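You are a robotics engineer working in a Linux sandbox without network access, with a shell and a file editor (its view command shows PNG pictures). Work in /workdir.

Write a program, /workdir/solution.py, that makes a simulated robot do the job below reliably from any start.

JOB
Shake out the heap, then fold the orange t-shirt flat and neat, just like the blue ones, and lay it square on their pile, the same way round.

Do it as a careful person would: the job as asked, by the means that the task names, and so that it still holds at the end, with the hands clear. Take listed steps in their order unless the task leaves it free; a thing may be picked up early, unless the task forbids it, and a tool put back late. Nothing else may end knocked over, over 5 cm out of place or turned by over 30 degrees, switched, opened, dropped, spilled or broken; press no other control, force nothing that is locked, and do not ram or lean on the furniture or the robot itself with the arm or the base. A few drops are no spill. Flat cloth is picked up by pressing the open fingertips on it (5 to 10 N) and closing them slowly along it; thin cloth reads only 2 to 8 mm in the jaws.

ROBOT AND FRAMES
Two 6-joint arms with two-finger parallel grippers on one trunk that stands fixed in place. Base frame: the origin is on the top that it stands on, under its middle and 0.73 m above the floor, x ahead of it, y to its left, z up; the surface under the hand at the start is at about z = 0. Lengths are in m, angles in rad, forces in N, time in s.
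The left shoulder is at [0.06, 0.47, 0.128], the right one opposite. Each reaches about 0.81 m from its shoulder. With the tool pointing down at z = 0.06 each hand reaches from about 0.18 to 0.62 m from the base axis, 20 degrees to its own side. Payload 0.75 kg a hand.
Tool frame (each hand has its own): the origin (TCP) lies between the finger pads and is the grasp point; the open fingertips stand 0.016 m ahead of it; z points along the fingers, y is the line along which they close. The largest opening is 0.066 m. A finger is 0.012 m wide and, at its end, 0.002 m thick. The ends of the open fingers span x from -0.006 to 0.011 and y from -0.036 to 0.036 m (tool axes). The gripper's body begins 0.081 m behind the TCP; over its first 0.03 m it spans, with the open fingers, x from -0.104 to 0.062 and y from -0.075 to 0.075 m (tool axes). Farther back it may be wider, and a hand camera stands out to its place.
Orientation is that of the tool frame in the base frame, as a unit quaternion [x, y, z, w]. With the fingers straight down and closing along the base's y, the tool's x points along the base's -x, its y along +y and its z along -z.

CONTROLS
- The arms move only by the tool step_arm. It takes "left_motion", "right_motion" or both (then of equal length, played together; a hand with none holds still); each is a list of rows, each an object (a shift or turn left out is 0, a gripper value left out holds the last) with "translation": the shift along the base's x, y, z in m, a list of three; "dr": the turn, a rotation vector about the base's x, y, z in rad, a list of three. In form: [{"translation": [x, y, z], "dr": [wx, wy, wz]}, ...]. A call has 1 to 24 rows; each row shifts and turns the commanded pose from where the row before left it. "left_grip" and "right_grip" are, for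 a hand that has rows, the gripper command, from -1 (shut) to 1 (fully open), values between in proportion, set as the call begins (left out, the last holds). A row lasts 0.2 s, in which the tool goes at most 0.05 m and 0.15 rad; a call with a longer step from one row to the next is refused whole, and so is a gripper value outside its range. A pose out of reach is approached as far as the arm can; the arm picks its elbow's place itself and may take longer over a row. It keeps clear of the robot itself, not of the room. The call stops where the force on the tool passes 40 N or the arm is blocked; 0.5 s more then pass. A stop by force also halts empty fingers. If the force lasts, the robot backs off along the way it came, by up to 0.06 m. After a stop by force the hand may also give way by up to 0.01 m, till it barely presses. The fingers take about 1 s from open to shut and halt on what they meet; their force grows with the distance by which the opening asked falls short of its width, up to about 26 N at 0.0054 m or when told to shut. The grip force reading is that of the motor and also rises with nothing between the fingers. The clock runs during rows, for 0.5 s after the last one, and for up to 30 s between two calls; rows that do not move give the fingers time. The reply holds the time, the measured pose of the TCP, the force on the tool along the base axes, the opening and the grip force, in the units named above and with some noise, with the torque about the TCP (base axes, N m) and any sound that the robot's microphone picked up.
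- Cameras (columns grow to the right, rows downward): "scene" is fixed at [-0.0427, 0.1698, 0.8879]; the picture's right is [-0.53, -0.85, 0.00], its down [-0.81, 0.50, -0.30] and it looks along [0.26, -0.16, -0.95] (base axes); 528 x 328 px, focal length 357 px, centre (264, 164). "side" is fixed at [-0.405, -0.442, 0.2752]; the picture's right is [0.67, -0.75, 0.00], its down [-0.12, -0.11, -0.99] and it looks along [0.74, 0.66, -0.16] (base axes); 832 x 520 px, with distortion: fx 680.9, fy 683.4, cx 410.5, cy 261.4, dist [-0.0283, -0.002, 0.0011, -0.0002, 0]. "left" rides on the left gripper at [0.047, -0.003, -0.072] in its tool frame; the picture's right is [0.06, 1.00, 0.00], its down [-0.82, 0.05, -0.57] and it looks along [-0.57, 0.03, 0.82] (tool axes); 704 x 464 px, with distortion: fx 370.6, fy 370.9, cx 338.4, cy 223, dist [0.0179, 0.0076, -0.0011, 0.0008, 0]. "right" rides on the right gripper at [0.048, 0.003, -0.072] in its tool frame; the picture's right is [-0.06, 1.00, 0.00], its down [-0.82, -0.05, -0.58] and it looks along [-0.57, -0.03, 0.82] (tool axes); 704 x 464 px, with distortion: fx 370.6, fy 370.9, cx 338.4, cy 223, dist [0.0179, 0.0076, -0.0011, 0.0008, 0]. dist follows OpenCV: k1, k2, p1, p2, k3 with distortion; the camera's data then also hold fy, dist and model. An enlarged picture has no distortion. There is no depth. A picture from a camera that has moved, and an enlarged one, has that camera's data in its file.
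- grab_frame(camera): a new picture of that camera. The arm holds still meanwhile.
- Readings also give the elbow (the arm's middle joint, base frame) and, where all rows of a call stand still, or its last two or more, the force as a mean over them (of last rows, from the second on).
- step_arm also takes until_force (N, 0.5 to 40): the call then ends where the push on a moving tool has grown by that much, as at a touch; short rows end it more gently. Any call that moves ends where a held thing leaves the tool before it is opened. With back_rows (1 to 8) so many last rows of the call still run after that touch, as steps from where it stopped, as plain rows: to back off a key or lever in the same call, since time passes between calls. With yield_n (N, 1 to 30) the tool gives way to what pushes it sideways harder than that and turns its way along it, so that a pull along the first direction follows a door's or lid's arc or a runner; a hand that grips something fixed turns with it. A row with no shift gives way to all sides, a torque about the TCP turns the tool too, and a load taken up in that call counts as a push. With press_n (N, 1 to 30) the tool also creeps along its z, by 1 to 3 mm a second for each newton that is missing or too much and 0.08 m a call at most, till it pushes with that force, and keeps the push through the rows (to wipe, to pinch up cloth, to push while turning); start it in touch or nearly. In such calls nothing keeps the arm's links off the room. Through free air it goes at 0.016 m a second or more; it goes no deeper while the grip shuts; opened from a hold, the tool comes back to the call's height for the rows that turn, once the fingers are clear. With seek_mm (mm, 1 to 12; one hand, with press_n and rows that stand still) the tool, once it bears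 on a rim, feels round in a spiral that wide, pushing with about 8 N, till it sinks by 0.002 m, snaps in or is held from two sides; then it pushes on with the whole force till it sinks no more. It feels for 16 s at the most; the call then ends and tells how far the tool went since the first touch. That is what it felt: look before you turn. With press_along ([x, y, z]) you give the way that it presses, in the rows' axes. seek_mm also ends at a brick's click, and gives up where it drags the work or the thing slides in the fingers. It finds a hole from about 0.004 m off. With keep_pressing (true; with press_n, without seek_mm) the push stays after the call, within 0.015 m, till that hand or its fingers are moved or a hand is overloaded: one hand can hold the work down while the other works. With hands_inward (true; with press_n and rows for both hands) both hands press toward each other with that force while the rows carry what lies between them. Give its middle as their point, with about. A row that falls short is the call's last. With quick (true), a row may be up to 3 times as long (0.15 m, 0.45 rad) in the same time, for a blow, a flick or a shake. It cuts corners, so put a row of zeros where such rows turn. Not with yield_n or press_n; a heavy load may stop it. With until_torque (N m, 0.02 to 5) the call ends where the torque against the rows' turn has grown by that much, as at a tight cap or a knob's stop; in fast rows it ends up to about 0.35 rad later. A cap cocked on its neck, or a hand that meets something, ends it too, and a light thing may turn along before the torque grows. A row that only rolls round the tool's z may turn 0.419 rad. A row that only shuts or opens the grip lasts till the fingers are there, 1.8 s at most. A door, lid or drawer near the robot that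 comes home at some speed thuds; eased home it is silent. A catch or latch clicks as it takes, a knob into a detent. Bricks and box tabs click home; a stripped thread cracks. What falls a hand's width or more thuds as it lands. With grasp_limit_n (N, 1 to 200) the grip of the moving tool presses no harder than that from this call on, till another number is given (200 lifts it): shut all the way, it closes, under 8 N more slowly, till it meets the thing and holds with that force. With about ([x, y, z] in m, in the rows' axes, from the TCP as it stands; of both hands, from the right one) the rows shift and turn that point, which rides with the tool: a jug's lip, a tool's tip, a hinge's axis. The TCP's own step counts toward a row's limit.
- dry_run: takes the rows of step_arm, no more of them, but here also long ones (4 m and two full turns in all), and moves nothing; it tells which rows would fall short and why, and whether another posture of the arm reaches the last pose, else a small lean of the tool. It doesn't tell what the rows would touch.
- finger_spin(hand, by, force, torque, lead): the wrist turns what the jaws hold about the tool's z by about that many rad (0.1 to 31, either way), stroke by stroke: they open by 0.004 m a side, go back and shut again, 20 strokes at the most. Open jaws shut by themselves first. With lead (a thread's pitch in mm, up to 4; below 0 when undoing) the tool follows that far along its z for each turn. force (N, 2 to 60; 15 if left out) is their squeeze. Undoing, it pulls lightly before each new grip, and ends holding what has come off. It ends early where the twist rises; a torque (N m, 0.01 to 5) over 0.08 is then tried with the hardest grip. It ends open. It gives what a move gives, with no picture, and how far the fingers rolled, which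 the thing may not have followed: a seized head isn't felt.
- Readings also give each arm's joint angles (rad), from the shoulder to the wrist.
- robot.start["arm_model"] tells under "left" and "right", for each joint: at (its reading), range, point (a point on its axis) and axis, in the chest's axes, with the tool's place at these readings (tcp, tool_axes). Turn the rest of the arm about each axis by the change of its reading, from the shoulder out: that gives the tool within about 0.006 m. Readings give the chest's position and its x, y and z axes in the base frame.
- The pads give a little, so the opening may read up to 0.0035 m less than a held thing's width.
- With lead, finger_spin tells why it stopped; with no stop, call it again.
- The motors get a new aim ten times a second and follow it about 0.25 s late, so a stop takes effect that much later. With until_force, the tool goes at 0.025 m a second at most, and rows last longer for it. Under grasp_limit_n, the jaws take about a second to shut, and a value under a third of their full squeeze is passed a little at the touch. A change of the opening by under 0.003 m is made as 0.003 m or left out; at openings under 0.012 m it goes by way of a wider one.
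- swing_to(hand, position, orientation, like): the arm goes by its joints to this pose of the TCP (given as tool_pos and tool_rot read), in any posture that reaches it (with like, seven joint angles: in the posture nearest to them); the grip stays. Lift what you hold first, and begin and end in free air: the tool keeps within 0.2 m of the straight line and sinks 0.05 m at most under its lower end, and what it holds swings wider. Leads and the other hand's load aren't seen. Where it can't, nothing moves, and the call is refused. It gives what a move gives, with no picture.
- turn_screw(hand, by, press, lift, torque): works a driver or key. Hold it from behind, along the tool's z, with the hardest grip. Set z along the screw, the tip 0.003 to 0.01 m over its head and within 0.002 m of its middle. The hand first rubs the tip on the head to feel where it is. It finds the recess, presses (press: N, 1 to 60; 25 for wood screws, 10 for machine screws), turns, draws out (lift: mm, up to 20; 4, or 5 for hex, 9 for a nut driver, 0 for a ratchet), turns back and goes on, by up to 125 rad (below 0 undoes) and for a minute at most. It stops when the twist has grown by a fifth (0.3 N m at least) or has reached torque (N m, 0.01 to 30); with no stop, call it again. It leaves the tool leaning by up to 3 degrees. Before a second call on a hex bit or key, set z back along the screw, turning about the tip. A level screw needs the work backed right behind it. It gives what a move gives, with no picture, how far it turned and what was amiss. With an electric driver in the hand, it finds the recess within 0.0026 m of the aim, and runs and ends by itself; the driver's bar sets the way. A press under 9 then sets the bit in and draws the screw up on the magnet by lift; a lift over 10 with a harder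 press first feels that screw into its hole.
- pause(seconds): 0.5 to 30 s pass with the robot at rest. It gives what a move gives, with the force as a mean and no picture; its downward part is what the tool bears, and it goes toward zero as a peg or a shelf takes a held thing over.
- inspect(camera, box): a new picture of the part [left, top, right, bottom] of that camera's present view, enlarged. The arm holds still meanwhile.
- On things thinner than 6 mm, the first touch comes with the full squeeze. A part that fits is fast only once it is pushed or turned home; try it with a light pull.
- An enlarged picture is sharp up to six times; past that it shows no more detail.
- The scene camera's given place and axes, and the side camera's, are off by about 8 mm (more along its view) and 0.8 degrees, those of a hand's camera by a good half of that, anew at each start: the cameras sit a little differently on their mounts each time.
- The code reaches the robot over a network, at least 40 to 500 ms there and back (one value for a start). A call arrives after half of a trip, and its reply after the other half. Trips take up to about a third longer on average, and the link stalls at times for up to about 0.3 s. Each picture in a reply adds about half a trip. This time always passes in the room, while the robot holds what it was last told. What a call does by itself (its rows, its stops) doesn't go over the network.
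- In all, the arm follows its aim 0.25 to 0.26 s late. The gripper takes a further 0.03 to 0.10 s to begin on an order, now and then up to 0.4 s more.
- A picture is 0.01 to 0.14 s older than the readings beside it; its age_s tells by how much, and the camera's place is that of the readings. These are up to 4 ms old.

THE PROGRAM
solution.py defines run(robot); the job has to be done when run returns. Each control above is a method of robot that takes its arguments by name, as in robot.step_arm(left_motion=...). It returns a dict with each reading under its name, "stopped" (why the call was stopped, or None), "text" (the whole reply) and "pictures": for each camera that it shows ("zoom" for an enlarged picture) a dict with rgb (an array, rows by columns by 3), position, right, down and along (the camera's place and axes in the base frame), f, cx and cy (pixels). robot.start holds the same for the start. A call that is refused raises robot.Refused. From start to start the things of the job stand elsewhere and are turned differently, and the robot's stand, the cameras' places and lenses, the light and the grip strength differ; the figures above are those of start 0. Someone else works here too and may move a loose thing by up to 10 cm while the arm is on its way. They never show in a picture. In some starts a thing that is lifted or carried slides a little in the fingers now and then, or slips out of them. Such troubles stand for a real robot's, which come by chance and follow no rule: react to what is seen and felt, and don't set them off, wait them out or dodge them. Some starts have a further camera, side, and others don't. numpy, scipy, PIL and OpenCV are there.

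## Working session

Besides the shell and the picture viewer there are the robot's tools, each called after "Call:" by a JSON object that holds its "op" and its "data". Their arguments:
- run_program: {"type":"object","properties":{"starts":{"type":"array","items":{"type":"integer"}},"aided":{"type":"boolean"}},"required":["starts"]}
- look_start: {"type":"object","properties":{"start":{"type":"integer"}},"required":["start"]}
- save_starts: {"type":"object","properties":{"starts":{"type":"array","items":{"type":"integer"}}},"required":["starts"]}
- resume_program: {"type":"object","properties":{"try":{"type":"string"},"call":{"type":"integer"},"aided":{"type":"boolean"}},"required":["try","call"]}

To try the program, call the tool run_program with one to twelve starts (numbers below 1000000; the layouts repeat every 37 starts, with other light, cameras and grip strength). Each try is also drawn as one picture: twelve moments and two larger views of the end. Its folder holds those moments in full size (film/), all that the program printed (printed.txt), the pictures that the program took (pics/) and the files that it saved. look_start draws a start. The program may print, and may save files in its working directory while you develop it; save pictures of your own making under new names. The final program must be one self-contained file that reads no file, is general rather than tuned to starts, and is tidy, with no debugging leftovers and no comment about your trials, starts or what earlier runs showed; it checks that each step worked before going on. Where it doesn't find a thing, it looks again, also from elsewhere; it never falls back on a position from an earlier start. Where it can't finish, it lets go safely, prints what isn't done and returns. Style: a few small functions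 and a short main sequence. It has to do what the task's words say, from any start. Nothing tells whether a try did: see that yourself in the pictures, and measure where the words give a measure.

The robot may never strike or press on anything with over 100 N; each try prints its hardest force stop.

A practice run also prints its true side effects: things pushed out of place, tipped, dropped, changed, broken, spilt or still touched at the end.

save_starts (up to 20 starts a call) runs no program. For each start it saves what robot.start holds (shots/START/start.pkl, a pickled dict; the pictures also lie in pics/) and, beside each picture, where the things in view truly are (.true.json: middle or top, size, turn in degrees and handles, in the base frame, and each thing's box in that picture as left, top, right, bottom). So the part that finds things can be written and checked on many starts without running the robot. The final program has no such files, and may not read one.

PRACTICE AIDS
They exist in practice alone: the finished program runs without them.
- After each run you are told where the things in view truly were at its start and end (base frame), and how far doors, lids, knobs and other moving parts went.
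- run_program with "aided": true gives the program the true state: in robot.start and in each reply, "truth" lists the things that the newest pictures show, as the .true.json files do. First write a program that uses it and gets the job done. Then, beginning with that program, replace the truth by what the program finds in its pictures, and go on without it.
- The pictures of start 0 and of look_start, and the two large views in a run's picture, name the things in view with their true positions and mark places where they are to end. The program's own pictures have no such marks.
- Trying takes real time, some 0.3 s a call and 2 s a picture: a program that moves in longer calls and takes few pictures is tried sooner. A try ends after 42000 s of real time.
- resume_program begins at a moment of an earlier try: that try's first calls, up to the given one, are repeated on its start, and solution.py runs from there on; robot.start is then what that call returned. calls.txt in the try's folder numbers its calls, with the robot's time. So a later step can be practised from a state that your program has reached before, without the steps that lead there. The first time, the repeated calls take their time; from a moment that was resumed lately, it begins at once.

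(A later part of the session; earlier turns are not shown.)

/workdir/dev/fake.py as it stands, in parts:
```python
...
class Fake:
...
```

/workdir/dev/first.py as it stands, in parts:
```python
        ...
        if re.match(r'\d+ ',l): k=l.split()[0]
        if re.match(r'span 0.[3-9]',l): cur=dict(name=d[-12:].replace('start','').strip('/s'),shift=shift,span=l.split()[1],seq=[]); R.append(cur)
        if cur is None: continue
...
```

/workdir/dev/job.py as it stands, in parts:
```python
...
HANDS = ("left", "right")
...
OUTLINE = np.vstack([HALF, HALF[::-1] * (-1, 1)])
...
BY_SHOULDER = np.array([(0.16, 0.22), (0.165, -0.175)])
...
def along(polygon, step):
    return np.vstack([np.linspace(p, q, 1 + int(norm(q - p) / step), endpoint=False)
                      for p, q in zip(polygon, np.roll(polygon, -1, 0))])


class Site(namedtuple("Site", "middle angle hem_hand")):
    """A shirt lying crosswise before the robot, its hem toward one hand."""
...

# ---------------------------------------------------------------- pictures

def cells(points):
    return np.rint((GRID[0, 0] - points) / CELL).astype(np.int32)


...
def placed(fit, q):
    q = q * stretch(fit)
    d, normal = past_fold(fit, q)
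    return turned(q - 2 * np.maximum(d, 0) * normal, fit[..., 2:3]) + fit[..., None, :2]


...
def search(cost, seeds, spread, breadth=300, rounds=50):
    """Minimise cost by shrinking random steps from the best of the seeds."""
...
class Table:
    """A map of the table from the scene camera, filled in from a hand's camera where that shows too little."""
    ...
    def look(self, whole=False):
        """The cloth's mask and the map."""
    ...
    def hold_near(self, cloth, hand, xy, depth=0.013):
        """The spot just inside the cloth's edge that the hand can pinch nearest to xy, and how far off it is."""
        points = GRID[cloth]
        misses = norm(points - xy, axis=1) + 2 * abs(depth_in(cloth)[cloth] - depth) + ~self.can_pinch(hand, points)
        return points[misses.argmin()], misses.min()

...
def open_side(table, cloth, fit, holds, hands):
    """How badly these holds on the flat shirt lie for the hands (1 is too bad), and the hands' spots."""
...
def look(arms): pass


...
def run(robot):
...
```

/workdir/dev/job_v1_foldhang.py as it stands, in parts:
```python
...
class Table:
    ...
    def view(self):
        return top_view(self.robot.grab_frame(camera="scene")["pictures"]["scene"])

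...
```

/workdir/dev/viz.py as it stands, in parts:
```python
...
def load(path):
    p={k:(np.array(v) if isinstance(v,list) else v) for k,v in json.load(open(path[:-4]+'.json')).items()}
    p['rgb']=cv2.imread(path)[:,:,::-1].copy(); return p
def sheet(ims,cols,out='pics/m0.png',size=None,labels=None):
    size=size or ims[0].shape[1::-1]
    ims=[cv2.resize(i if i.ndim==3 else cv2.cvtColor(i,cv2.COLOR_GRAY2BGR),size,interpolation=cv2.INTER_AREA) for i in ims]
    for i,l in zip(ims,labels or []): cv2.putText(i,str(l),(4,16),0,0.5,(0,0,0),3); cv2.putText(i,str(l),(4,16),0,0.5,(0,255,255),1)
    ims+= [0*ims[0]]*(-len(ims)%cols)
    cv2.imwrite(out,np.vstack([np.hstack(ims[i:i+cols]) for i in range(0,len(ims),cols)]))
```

```bash
cd /workdir; python3 dev/first.py '045*,046*,047*,048*' | cut -c1-140
```

```text
diag 047_207#175 0 0.52 0.1 LS39:0.3 far STRIP
diag 046_155#40 0 0.517 0.11 RS37:0.5 far STRIP
diag 047_197#136 1 0.52 0.12 LS39:0.6 far STRIP
diag 045_138#285 0 0.507 0.13 S38 ..
diag 048_242#68 0 0.488 0.13 LS39:0.2p LS39:0.2 far STRIP
diag 048_229#32 0 0.488 0.14 RS36:0.8 RS38:0.8p RS39:0.7 far RS38:1.1p RS38:1.2 RS38:1.2
diag 047_200#51 0 0.52 0.15 LS37:0.7 LS37:0.6 far STRIP
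diag 045_147#70 0 0.509 0.19 S39 S39 V33 SB
diag 047_190#177 0 0.52 0.19 RS37:1.6p RS39:1.0 RS39:1.0 ..
diag 046_165#163 1 0.52 0.23 LS39:1.2p LS37:0.5 far STRIP
diag 045_128#128 1 0.486 0.25 LV34:1.2 S38 LV33:1.4 S39 LV35:1.2 S38
diag 046_169#40 0 0.479 0.27 RS34:4.7
diag 045_128#222 1 0.502 0.28 S39 ..
diag 046_161#31 0 0.494 0.28 RS35:1.4 RS39:0.8p RS39:0.4 far STRIP
diag 045_121#176 0 0.504 0.3 LV35:1.9 S37 LV34:0.9 LV34:0.8 S37 LV34:1.3 S37
diag 048_238#89 0 0.503 0.3 LS38:1.2p LS37:0.6 far STRIP
diag 045_113#163 0 0.47 0.32 S38 S39 SB
diag 047_197#31 1 0.504 0.38 RS36:1.7 RS36:1.2p RS35:2.2 RS39:1.7
diag 048_246#32 1 0.493 0.38 LS38:0.3p LS38:0.1 far STRIP
diag 047_203#52 0 0.506 0.42 LS39:0.6 far STRIP
diag 045_138#219 0 0.488 0.43 S38
diag 046_178#31 1 0.442 0.45 LS30:2.9p
diag 047_207#52 0 0.489 0.46 RS36:2.1p RS38:1.7 RS39:1.6p RS38:1.2 RS38:1.4 RS37:1.6p
diag 045_113#64 0 0.48 0.48 S38 LV35:2.6 S35 LV35:1.6 LV35:1.0 S37 LV36:1.1
diag 047_194#99 2 0.487 0.48 LS39:3.0 LS35:1.3p LS39:0.7 far STRIP
diag 048_249#32 0 0.447 0.5 LS37:0.9p LS39:0.2 far STRIP
diag 046_150#72 0 0.436 0.51 RS39:0.6 far STRIP
diag 046_178#64 1 0.494 0.57 LS38:1.0p LS38:0.3 far STRIP
diag 047_210#31 1 0.462 0.59 LS38:0.9 S38 SB
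diag 047_216#86 2 0.411 0.59 LS38:1.2p LS39:0.9 LS39:1.5 LS40:0.8p LS39:1.3 LS39:0.7 far far STRIP
diag 045_124#39 0 0.464 0.6 S34
diag 045_144#208 0 0.507 0.61 S40 S39 RV35:0.5 far STRIP
diag 045_147#132 0 0.45 0.62 S35 RV34:0.3 far STRIP
diag 046_164#31 0 0.475 0.63 RS38:1.0 RS38:1.3 RS39:0.8p RS39:1.3 RS39:1.0 RS38:1.0p RS38:2.0 RS38:1.0 RS38:1.6p
diag 045_145#78 0 0.5 0.64 S37 S34 LV35:0.4 far STRIP
diag 046_165#31 1 0.458 0.67 RS38:2.2p RS34:1.9 RS36:1.4p RV33:2.0 RS34:2.3p RV32:2.7
diag 048_242#32 0 0.413 0.67 RS28:4.5p
diag 047_194#31 2 0.458 0.68 LS35:1.8
diag 048_224#53 0 0.479 0.69 RS36:2.2p RS34:1.0 RS39:2.4p RS36:0.5 RS39:1.1p
diag 048_236#189 0 0.496 0.73 LS38:1.1 LS38:1.0 LS40:0.3p ..
diag 048_245#41 0 0.454 0.74 LS36:0.4p LS38:0.2 far STRIP
diag 048_231#54 2 0.451 0.76 LS38:0.4p LS40:0.8 LS40:0.7 far STRIP
diag 045_128#30 1 0.428 0.78 S38 LV35:2.4 LV35:2.2 S38 LV35:1.3 S38 LV35:2.1
diag 048_224#32 0 0.419 0.78 
diag 046_182#65 0 0.495 0.86 LS37:2.5p LS34:1.7 LS38:0.9p LS39:0.6 far STRIP
diag 045_144#30 0 0.483 0.9 RV37:1.1 S38 RV34:0.4 far STRIP
diag 047_194#65 2 0.48 0.93 LS37:5.0
diag 045_145#33 0 0.41 1.01 S37 S32
diag 047_191#31 0 0.418 1.01 RS32:2.5p
diag 047_216#65 2 0.428 1.01 
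diag 048_236#50 0 0.41 1.04 LS36:1.8p LS38:0.6 far STRIP
diag 045_142#98 2 0.405 1.07 S36 S31 LV37:0.9 S31 LV35:0.5 far STRIP
diag 048_253#95 2 0.455 1.07 
diag 045_113#213 0 0.334 1.08 
diag 046_158#51 0 0.454 1.09 LV32:1.0 LS39:0.8p LS39:0.3 far STRIP
diag 045_127#30 0 0.387 1.13 S31 S38 RV34:1.8 S36 RV34:2.2 S32
diag 048_238#32 0 0.372 1.2 RS30:1.6p
diag 047_190#31 0 0.405 1.23 LS30:1.2p LS38:1.9 LS38:1.6 LS37:1.0p LS39:0.7 far STRIP
diag 047_219#31 0 0.411 1.24 LS38:2.6p LS37:0.7 far SB
hems 048_238#67 0 0.447 0.99 
mess 047_200#31 0 0.431 1.3 
mess 047_203#31 0 0.408 1.31 
mess 048_253#74 2 0.383 1.33 
mess 048_231#32 2 0.438 1.34 
mess 047_207#31 0 0.394 1.42 
mess 048_253#117 2 0.453 1.58 
none 045_113# 0 0.479  ..
none 045_121# 0 0.52  ..
none 046_150# 0 0.414  SB
none 046_158# 0 0.422  
none 046_164# 0 0.47  ..
none 047_220# 0 0.505  ..
none 048_222# 1 0.466  ..
none 048_229# 0 0.52  ..
none 048_242# 0 0.401  ..
none 048_253# 2 0.448  ..
side 046_153#31 0 0.391 0.18 LS38:0.5 far STRIP
sleeves 045_124#192 0 0.456 0.14 LV31:0.3 far STRIP
sleeves 047_216#31 2 0.402 0.16 RV36:2.2
sleeves 047_207#141 0 0.511 0.18 LS25:2.3
sleeves 045_142#64 2 0.507 0.21 RV35:3.4
sleeves 048_222#85 1 0.517 0.21 V33 SB
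sleeves 048_224#144 0 0.462 0.21 LS26:4.8 ..
sleeves 047_210#112 1 0.464 0.23 LV32:1.4p LS38:0.6 far STRIP
sleeves 048_229#129 0 0.496 0.23 LS27:3.5p
sleeves 047_197#103 1 0.518 0.24 RV31:3.1
sleeves 047_220#31 0 0.457 0.24 RS31:2.9
sleeves 048_253#32 2 0.471 0.24 LV37:2.0p
sleeves 045_147#30 0 0.51 0.25 LV31:3.1
sleeves 047_191#65 0 0.499 0.25 LS27:3.1 LS37:0.8p LS38:0.2 far STRIP
sleeves 045_142#30 2 0.429 0.26 LV39:2.4
sleeves 046_157#31 2 0.462 0.26 S27 SB
sleeves 047_220#99 0 0.487 0.26 LV32:2.0 LS34:2.4p LV29:1.0 LS37:0.7p LS39:0.2 far
sleeves 045_136#36 1 0.46 0.27 RV32:0.8 S38 RV36:0.3 far STRIP
sleeves 045_138#252 0 0.485 0.28 LV33:3.3
sleeves 046_165#129 1 0.501 0.28 LV34:1.9p
sleeves 046_169#138 0 0.498 0.28 LS29:1.0p LS38:0.8 far STRIP
sleeves 045_127#124 0 0.496 0.3 RV32:2.8 S30 RV32:1.2 S30 S30 S33
sleeves 048_222#38 1 0.477 0.32 RV26:2.6
sleeves 045_124#74 0 0.412 0.33 RV34:1.6 S38 RV34:1.2 S39 RV34:1.2 S39
sleeves 046_157#97 2 0.481 0.34 RV37:2.2
sleeves 047_188#31 0 0.465 0.35 RS27:3.1 RS38:1.5p RS38:1.4 RS38:1.3 RS39:1.2p RS40:2.0 RS40:1.2
sleeves 045_113#30 0 0.485 0.38 LV31:3.6p
sleeves 048_226#32 1 0.451 0.4 RV30:1.6 RS39:0.2p RS41:0.3 far STRIP
sleeves 047_220#65 0 0.495 0.41 RS26:4.2p
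sleeves 045_138#30 0 0.476 0.43 RV34:1.0 RV34:0.7 S39 RV35:1.4 RV35:0.3 far STRIP
sleeves 045_125#39 0 0.486 0.46 RV32:1.8p RV33:1.7 RV33:0.3 far STRIP
sleeves 046_164#141 0 0.49 0.49 RV28:4.3
sleeves 045_121#39 0 0.489 0.53 RV35:0.3 far STRIP
sleeves 046_148#34 1 0.475 0.57 RS27:3.8 RV31:2.3p RV33:0.5 far STRIP
sleeves 047_188#124 0 0.479 0.57 LV32:1.5 LV32:0.8 far LS39:0.9p LS40:0.7 far STRIP
sleeves 046_157#131 2 0.447 0.67 SB
sleeves 045_127#224 0 0.457 0.71 V30 SB
sleeves 046_182#31 0 0.401 0.75 RV34:3.5p
sleeves 047_210#79 1 0.501 1.11 LS31:3.2
sleeves 046_157#76 2 0.443 1.13 
sleeves 046_169#86 0 0.443 1.21 RS37:0.8
```

```bash
cd /workdir; cat dev/fits.py; cat dev/viz.py; for d in runs/04[678]*; do echo $d $(( ${d##*start} % 37 )) $(grep -h "^site" $d/log.txt | tr -s ' ' | tr '\n' '|'); done | sort -k2 -n | cut -c6-
```

```text
"""fits.py RUNGLOB [width [cols [kinds]]]: each look with its logged fit drawn in, a start to a row"""
import sys,re; sys.path.insert(0,'/workdir/dev')
import viz,glob,json
from job import *
W=int(sys.argv[2]) if len(sys.argv)>2 else 260; cols=int(sys.argv[3]) if len(sys.argv)>3 else 6; kinds=tuple((sys.argv[4] if len(sys.argv)>4 else 'fit,laid').split(','))
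ims=[];L=[]
for r in sum([sorted(glob.glob('/workdir/runs/'+g)) for g in sys.argv[1].split(',')],[]):
    pics=[p for p in sorted(glob.glob(r.replace('runs','keep')+'/*_scene.png') or glob.glob(r+'/pics/*_scene.png'))]; lines=open(r+'/log.txt').readlines()
    k=len(pics)-sum('camera=scene' in l and 'grab' in l for l in lines)-1
    for l in lines:
        if 'grab_frame camera=scene' in l: k+=1; n=l.split()[0]
        if l.startswith(kinds) and not re.search(r'/[12] flaw|/0.0[24]/',l):
            o=top_view(viz.load(pics[k]))[:,:,::-1].copy(); m=re.match(r'(fit|laid) (\[.*?\])',l)
            if m:
                for q in cells(placed(np.array((json.loads(m[2])+[0])[:6]),along(OUTLINE,0.02))): cv2.circle(o,(int(q[1]),int(q[0])),1,(0,255,0),-1)
            ims.append(o[170:470,130:470]); L.append(f"{r.split('start')[1]}#{n} {l.split()[0]} "+(' '.join(l.split(']')[1].split()[:3 if ' s ' in l else 1]) if m else ''))

viz.sheet(ims,cols,'/workdir/pics/m0.png',size=(W,W*300//340),labels=L)
import numpy as np, cv2, pickle, json, glob, os
np.set_printoptions(precision=4,suppress=True,linewidth=160)
def project(p,P):
    d=np.asarray(P,float)-p['position']; z=np.maximum(d@p['along'],1e-3); x=d@p['right']/z; y=d@p['down']/z
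    if 'dist' in p:
        k1,k2,p1,p2,k3=p['dist']; r=np.minimum(x*x+y*y,4); k=1+r*(k1+r*(k2+r*k3))
        x,y=x*k+2*p1*x*y+p2*(r+2*x*x),y*k+p1*(r+2*y*y)+2*p2*x*y
    return np.stack([p['cx']+p['f']*x,p['cy']+p.get('fy',p['f'])*y],-1)
def top(p,z=0,x=(0.75,-0.15),y=(0.55,-0.5),res=0.0015):
    X,Y=np.meshgrid(np.arange(x[0],x[1],-res),np.arange(y[0],y[1],-res),indexing='ij')
    uv=project(p,np.stack([X,Y,0*X+z],-1)).astype('f4')-0.5
    return cv2.remap(np.ascontiguousarray(p['rgb'][:,:,::-1]),uv[...,0],uv[...,1],cv2.INTER_LINEAR)
def load(path):
    p={k:(np.array(v) if isinstance(v,list) else v) for k,v in json.load(open(path[:-4]+'.json')).items()}
    p['rgb']=cv2.imread(path)[:,:,::-1].copy(); return p
def sheet(ims,cols,out='pics/m0.png',size=None,labels=None):
    size=size or ims[0].shape[1::-1]
    ims=[cv2.resize(i if i.ndim==3 else cv2.cvtColor(i,cv2.COLOR_GRAY2BGR),size,interpolation=cv2.INTER_AREA) for i in ims]
    for i,l in zip(ims,labels or []): cv2.putText(i,str(l),(4,16),0,0.5,(0,0,0),3); cv2.putText(i,str(l),(4,16),0,0.5,(0,255,255),1)
    ims+= [0*ims[0]]*(-len(ims)%cols)
    cv2.imwrite(out,np.vstack([np.hstack(ims[i:i+cols]) for i in range(0,len(ims),cols)]))
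046_start148 0 site left [ 0.201 -0.002 -0.263] 0.9|site left [0.205 0. 0.236] 2.1|site right [ 0.207 -0.025 -0.462] 30.5|
048_start222 0 site left [ 0.206 -0.045 -0.12 ] 0.0|site left [ 0.205 -0.005 0.204] 1.3|site right [ 0.207 -0.018 -0.399] 20.1|
046_start150 2 site left [ 0.221 -0.017 -0.002] 0.0|site left [ 0.207 -0.006 0.201] 1.1|site right [ 0.207 0.01 -0.23 ] 1.6|
048_start224 2 site left [0.218 0.008 0. ] 0.0|site left [ 0.205 -0.001 0.234] 1.7|site right [ 0.215 0.013 -0.33 ] 3.2|
047_start188 3 site left [0.215 0.018 0. ] 0.0|site left [ 0.207 -0.003 0.168] 1.0|site right [ 0.206 0.009 -0.219] 1.1|
048_start226 4 site left [ 0.21 0.001 -0.229] 0.3|site left [ 0.207 -0.004 0.178] 1.0|site right [ 0.203 -0.024 -0.382] 18.1|
046_start153 5 site left [ 0.219 -0.002 -0. ] 0.0|site left [ 0.206 -0.004 0.186] 0.8|site right [ 0.208 0.009 -0.239] 1.3|
047_start190 5 site left [ 0.214 -0.027 0. ] 0.0|site left [ 0.207 -0.004 0.184] 1.0|site right [ 0.209 0.01 -0.251] 1.3|
047_start191 6 site left [0.219 0.031 0. ] 0.0|site left [0.206 0.001 0.262] 2.3|site right [ 0.214 0.021 -0.302] 6.1|
046_start155 7 site left [ 0.214 -0.007 0. ] 0.0|site left [ 0.204 -0.003 0.191] 0.9|site right [ 0.211 0.013 -0.286] 2.0|
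048_start229 7 site left [ 0.212 -0.034 -0. ] 0.0|site left [ 0.209 -0.004 0.178] 0.8|site right [ 0.206 0.006 -0.192] 0.9|
046_start157 9 site left [ 0.177 -0.061 -0.198] 0.5|site left [ 0.205 -0.006 0.207] 5.0|site right [ 0.2 -0.048 -0.559] 54.9|
047_start194 9 site left [ 0.174 -0.056 -0.176] 0.7|site left [ 0.203 -0.01 0.199] 6.9|site right [ 0.212 -0.039 -0.593] 58.1|
048_start231 9 site left [ 0.174 -0.058 -0.187] 0.6|site left [ 0.203 -0.006 0.185] 5.2|site right [ 0.2 -0.05 -0.567] 56.9|
046_start158 10 site left [ 0.218 0.014 -0. ] 0.0|site left [ 0.205 -0.004 0.178] 1.0|site right [ 0.208 0.01 -0.248] 1.4|
047_start197 12 site left [ 0.199 -0.04 -0.079] 0.0|site left [ 0.207 -0.004 0.176] 0.9|site right [ 0.209 -0.033 -0.519] 27.0|
046_start161 13 site left [0.21 0.023 0. ] 0.0|site left [ 0.206 -0.002 0.236] 1.4|site right [ 0.212 0.016 -0.287] 2.4|
048_start236 14 site left [ 0.205 0.026 -0. ] 0.0|site left [ 0.204 -0. 0.222] 1.4|site right [ 0.213 0.017 -0.299] 3.7|
047_start200 15 site left [0.215 0.024 0. ] 0.0|site left [ 0.207 -0.003 0.182] 0.8|site right [ 0.207 0.011 -0.23 ] 1.4|
046_start164 16 site left [ 0.217 0.016 -0. ] 0.0|site left [ 0.208 -0.003 0.168] 1.0|site right [ 0.208 0.01 -0.251] 1.3|
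048_start238 16 site left [ 0.213 0.023 -0. ] 0.0|site left [ 0.207 -0.004 0.162] 1.1|site right [ 0.213 0.017 -0.301] 2.7|
046_start165 17 site left [ 0.212 -0.03 -0. ] 0.0|site left [ 0.205 -0. 0.23 ] 1.7|site right [ 0.211 -0.006 -0.407] 14.7|
047_start203 18 site left [ 0.215 0.032 -0. ] 0.0|site left [ 0.207 -0.004 0.177] 0.8|site right [ 0.207 0.009 -0.237] 1.1|
048_start242 20 site left [ 0.219 -0.034 0. ] 0.0|site left [ 0.209 -0.004 0.176] 0.9|site right [ 0.205 0.004 -0.183] 0.9|
046_start169 21 site left [ 0.215 -0.01 0. ] 0.0|site left [ 0.206 -0.003 0.22 ] 1.0|site right [ 0.207 0.005 -0.189] 0.8|
047_start207 22 site left [ 0.21 0.026 -0. ] 0.0|site left [ 0.204 -0.001 0.218] 1.4|site right [ 0.213 0.018 -0.291] 3.0|
048_start245 23 site left [ 0.207 -0.025 0. ] 0.0|site left [ 0.206 -0.004 0.199] 0.9|site right [ 0.209 0.004 -0.179] 0.7|
048_start246 24 site left [ 0.223 -0.042 0.204] 0.1|site left [0.205 0.003 0.244] 3.4|site right [ 0.211 -0.012 -0.444] 19.6|
047_start210 25 site left [ 0.205 -0.034 -0.017] 0.0|site left [ 0.205 -0.004 0.192] 1.0|site right [ 0.205 -0.019 -0.394] 15.4|
048_start249 27 site left [0.218 0.036 0. ] 0.0|site left [ 0.205 -0.001 0.212] 1.3|site right [ 0.21 0.014 -0.274] 2.2|
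046_start178 30 site left [ 0.207 -0.039 -0.066] 0.0|site left [ 0.206 -0.005 0.203] 1.0|site right [ 0.21 -0.027 -0.488] 21.9|
047_start216 31 site left [ 0.171 -0.061 -0.196] 0.9|site left [ 0.204 -0.002 0.228] 10.9|site right [ 0.197 -0.046 -0.528] 69.5|
048_start253 31 site left [ 0.173 -0.061 -0.201] 0.8|site left [ 0.205 -0.008 0.184] 9.2|site right [0.181 0.067 0.317] 62.9|
046_start182 34 site left [0.219 0.018 0. ] 0.0|site left [ 0.205 -0.003 0.211] 1.1|site right [ 0.211 0.015 -0.278] 1.9|
047_start219 34 site left [ 0.22 0.01 -0. ] 0.0|site left [ 0.209 -0.004 0.176] 0.9|site right [ 0.207 0.004 -0.186] 0.9|
047_start220 35 site left [0.209 0.028 0. ] 0.0|site left [0.205 0.001 0.234] 1.7|site right [ 0.212 0.015 -0.304] 3.7|
```

```bash
cd /workdir; cat > dev/hc.py <<'EOF'
"""hc.py RUNGLOB: after each shake, which hem corner the left hand could take"""
import sys,re; sys.path.insert(0,'/workdir/dev')
import viz,glob,json,types
from job import *
import job
class A:
    def __init__(s): s.offset={h:np.zeros(2) for h in HANDS}; s.robot=s
    def holds(s,h): return True
    def grab_frame(s,camera): return {'pictures':{'scene':viz.load(s.p)}}
Table.best_site=lambda s,*a:Site(np.array([0.21,0]),0,'left')
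ims=[];L=[]
for r in sum([sorted(glob.glob('/workdir/runs/'+g)) for g in sys.argv[1].split(',')],[]):
    pics=sorted(glob.glob(r.replace('runs','keep')+'/*_scene.png')); lines=open(r+'/log.txt').readlines()
    k=len(pics)-sum('camera=scene' in l and 'grab' in l for l in lines)-1
    a=A(); a.p=pics[k+1]; t=Table(a); sh=False
    for l in lines:
        if 'grab_frame camera=scene' in l: k+=1; n=l.split()[0]
        if re.match(r'span 0.[3-9]',l): sh=True
        if l.startswith('fit') and sh:
            sh=False; f=np.array((json.loads(re.search(r'\[.*?\]',l)[0])+[0])[:6]); cost=float(l.split(']')[1].split()[0])
            a.p=pics[k]; cloth,view=t.look(); o=view[:,:,::-1].copy()
            tr=[]
            for side in (1,-1):
                trouble,spots=open_side(t,cloth,f,BY_SHOULDER*(side,1),HANDS); tr.append((trouble+(norm(spots['left'][0]-spots['right'][0])<0.335)))
            if min(tr)<1 and cost<1.25: continue
            for q in cells(placed(f,along(OUTLINE,0.02))): cv2.circle(o,(int(q[1]),int(q[0])),1,(0,255,0),-1)
            ms=[]
            for p in placed(f,BY_SHOULDER[0]*[(1,1),(-1,1)]):
                s,m=t.hold_near(cloth,'left',p); ms.append(m); q=cells(s); cv2.circle(o,(int(q[1]),int(q[0])),6,(255,255,255) if m<0.02 else (0,0,255),2)
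            ims.append(o[170:470,130:470]); L.append(f"{r.split('start')[1]}#{n} {cost} {min(ms)*1000:.0f}")
print(len(ims))
viz.sheet(ims,9,'/workdir/pics/m0.png',size=(210,185),labels=L)
EOF
timeout 500 python3 dev/hc.py '046*,047*,048*'
```

```text
51
```

View /workdir/pics/m0.png

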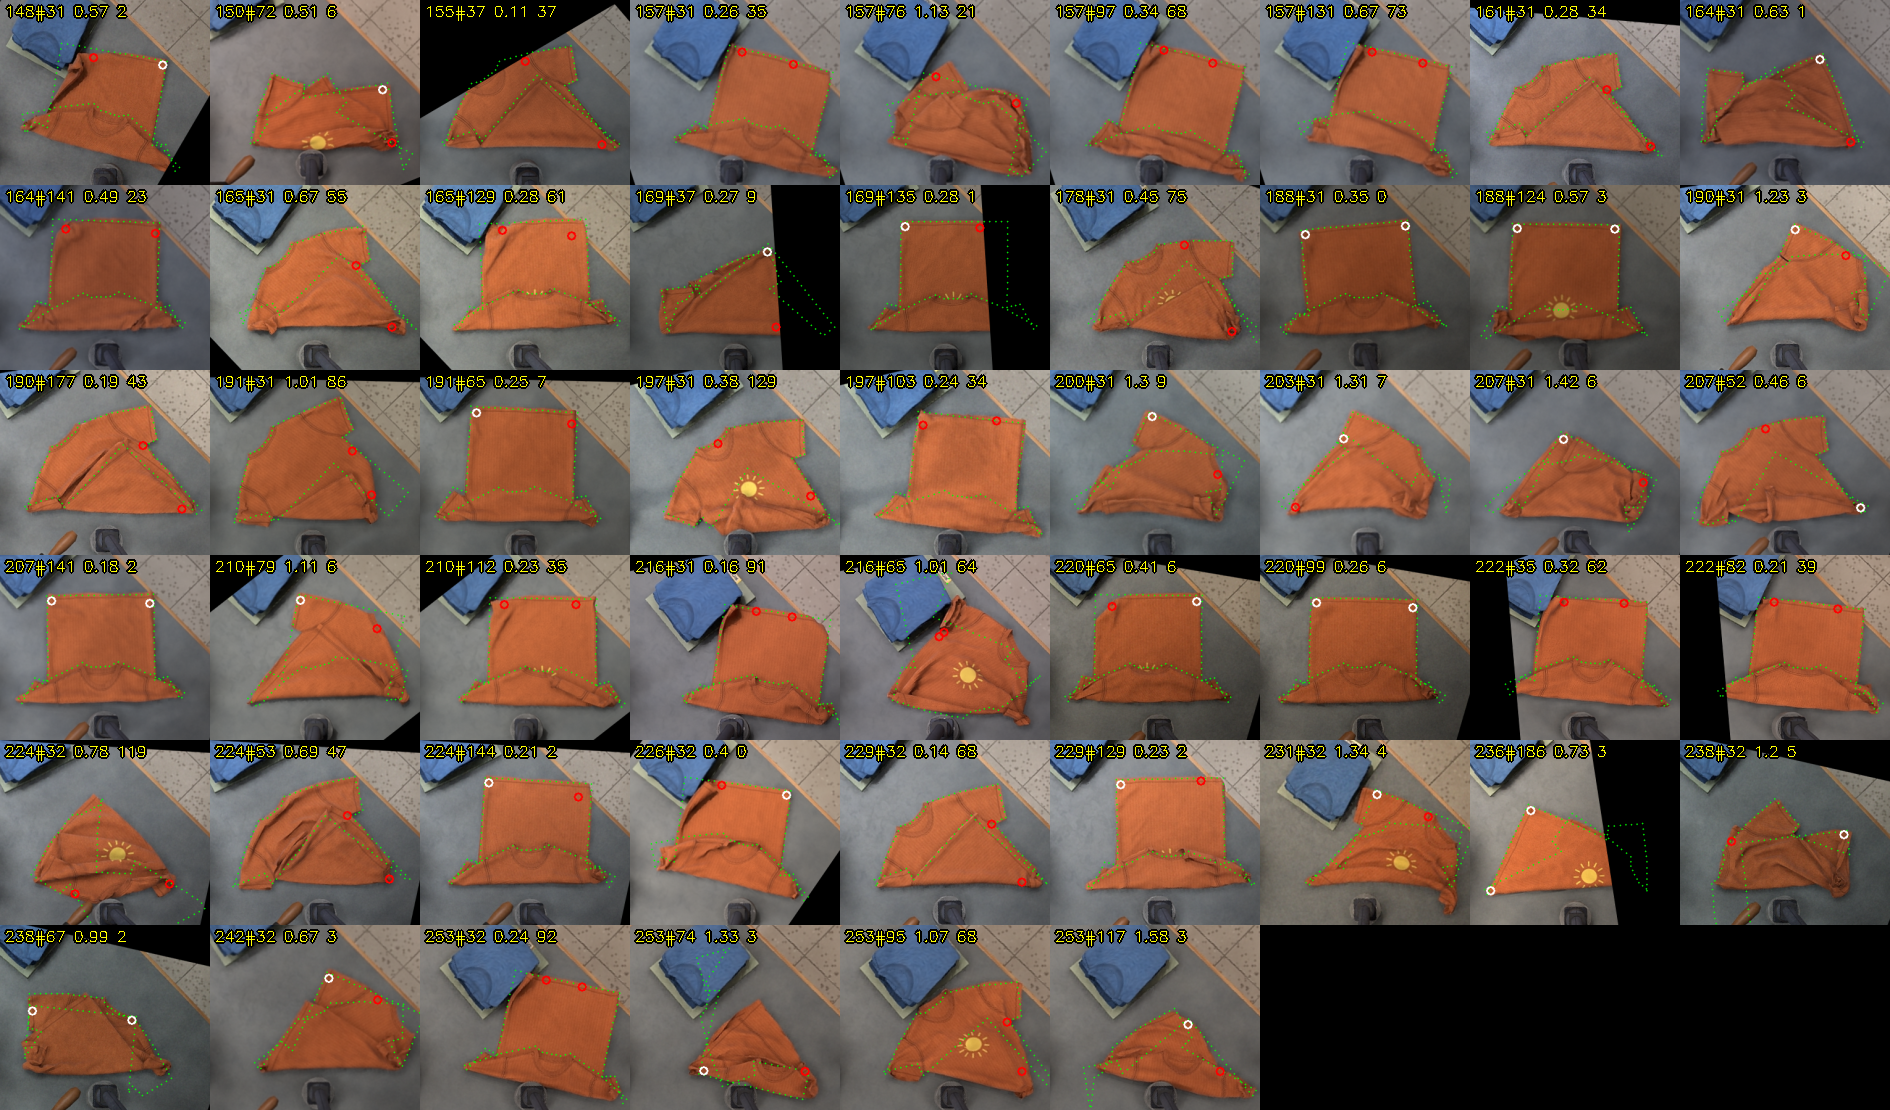

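```bash
cd /workdir; cp dev/job.py dev/job_v21a.py; cat > /tmp/tr0.py <<'EOF'
import sys,pickle; sys.path.insert(0,'/workdir/dev'); out=sys.argv[1]; sys.argv=sys.argv[:1]
import fake,job,numpy as np
R={}
for n in (22,0):
    f=fake.Fake(n); f.variant=0; log=[]; job.note=lambda *a:log.append(' '.join(map(str,a))); job.run(f); R[n]=f.trace,log
pickle.dump(R,open(out,'wb'))
EOF
timeout 550 python3 -u /tmp/tr0.py /tmp/tr_a.pkl; python3 -c "
import pickle
R=pickle.load(open('/tmp/tr_a.pkl','rb')); print('\n'.join(l[:110] for l in R[22][1] if not l.startswith(('sight','crease'))))"
```

```text
Done: the orange shirt lies folded on the pile.
Done: the orange shirt lies folded on the pile.
site left [ 0.212  0.023 -0.   ] 0.0
site left [ 0.206 -0.004  0.191] 0.8
site right [ 0.208  0.011 -0.241] 1.4
tip [0.1969 0.0663]
tip [0.1965 0.1304]
span 0.52
fit [0.168, 0.023, 0.875, 2.268, 0.066, 0.0] 0.02 area 0.121 flaw 0.13 False
side 1 left True False 0.34
side 1 left False False 0.19
side 1 right True True 0.47
hold False 0.385
laid [0.205, -0.004, 0.193, 3.125, 1.0, 0.015] 0.02 s 0.03 flaw 0.03 astray 0.001 print True apart 0.395
fit [0.205, -0.004, 0.192, 3.112, 1.001, 0.016] 0.02 area 0.18 flaw 0.07 True
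side 1.0 left True True 0.08
side 1.0 left False True 0.04
hold False 0.402
laid [0.205, -0.004, 0.193, 3.125, 1.0, 0.015] 0.02 s 0.03 flaw 0.03 astray 0.009 print False apart 0.412
fit [0.204, -0.004, 0.19, 3.147, 0.098, 0.017] 0.01 area 0.138 flaw 0.07 far 0.08
strip [ 0.199 -0.128] 0.03 [0.207 0.474] fill 0.93
way [-0.03  -0.551] 0.026 0.253
blue [0.569 0.244] [0.191 0.219]
blue [0.573 0.247] [0.192 0.219]
collar [np.float32(0.67), np.float32(1.81), np.float32(0.59), np.float32(0.66)]
pile [0.549 0.242] 43.3 seen [0.573 0.247] 0.74
packet [ 0.228 -0.042] 1.803 [0.204 0.248] fill 0.97
span 0.138 0.168 -0.0
short 0.011
```

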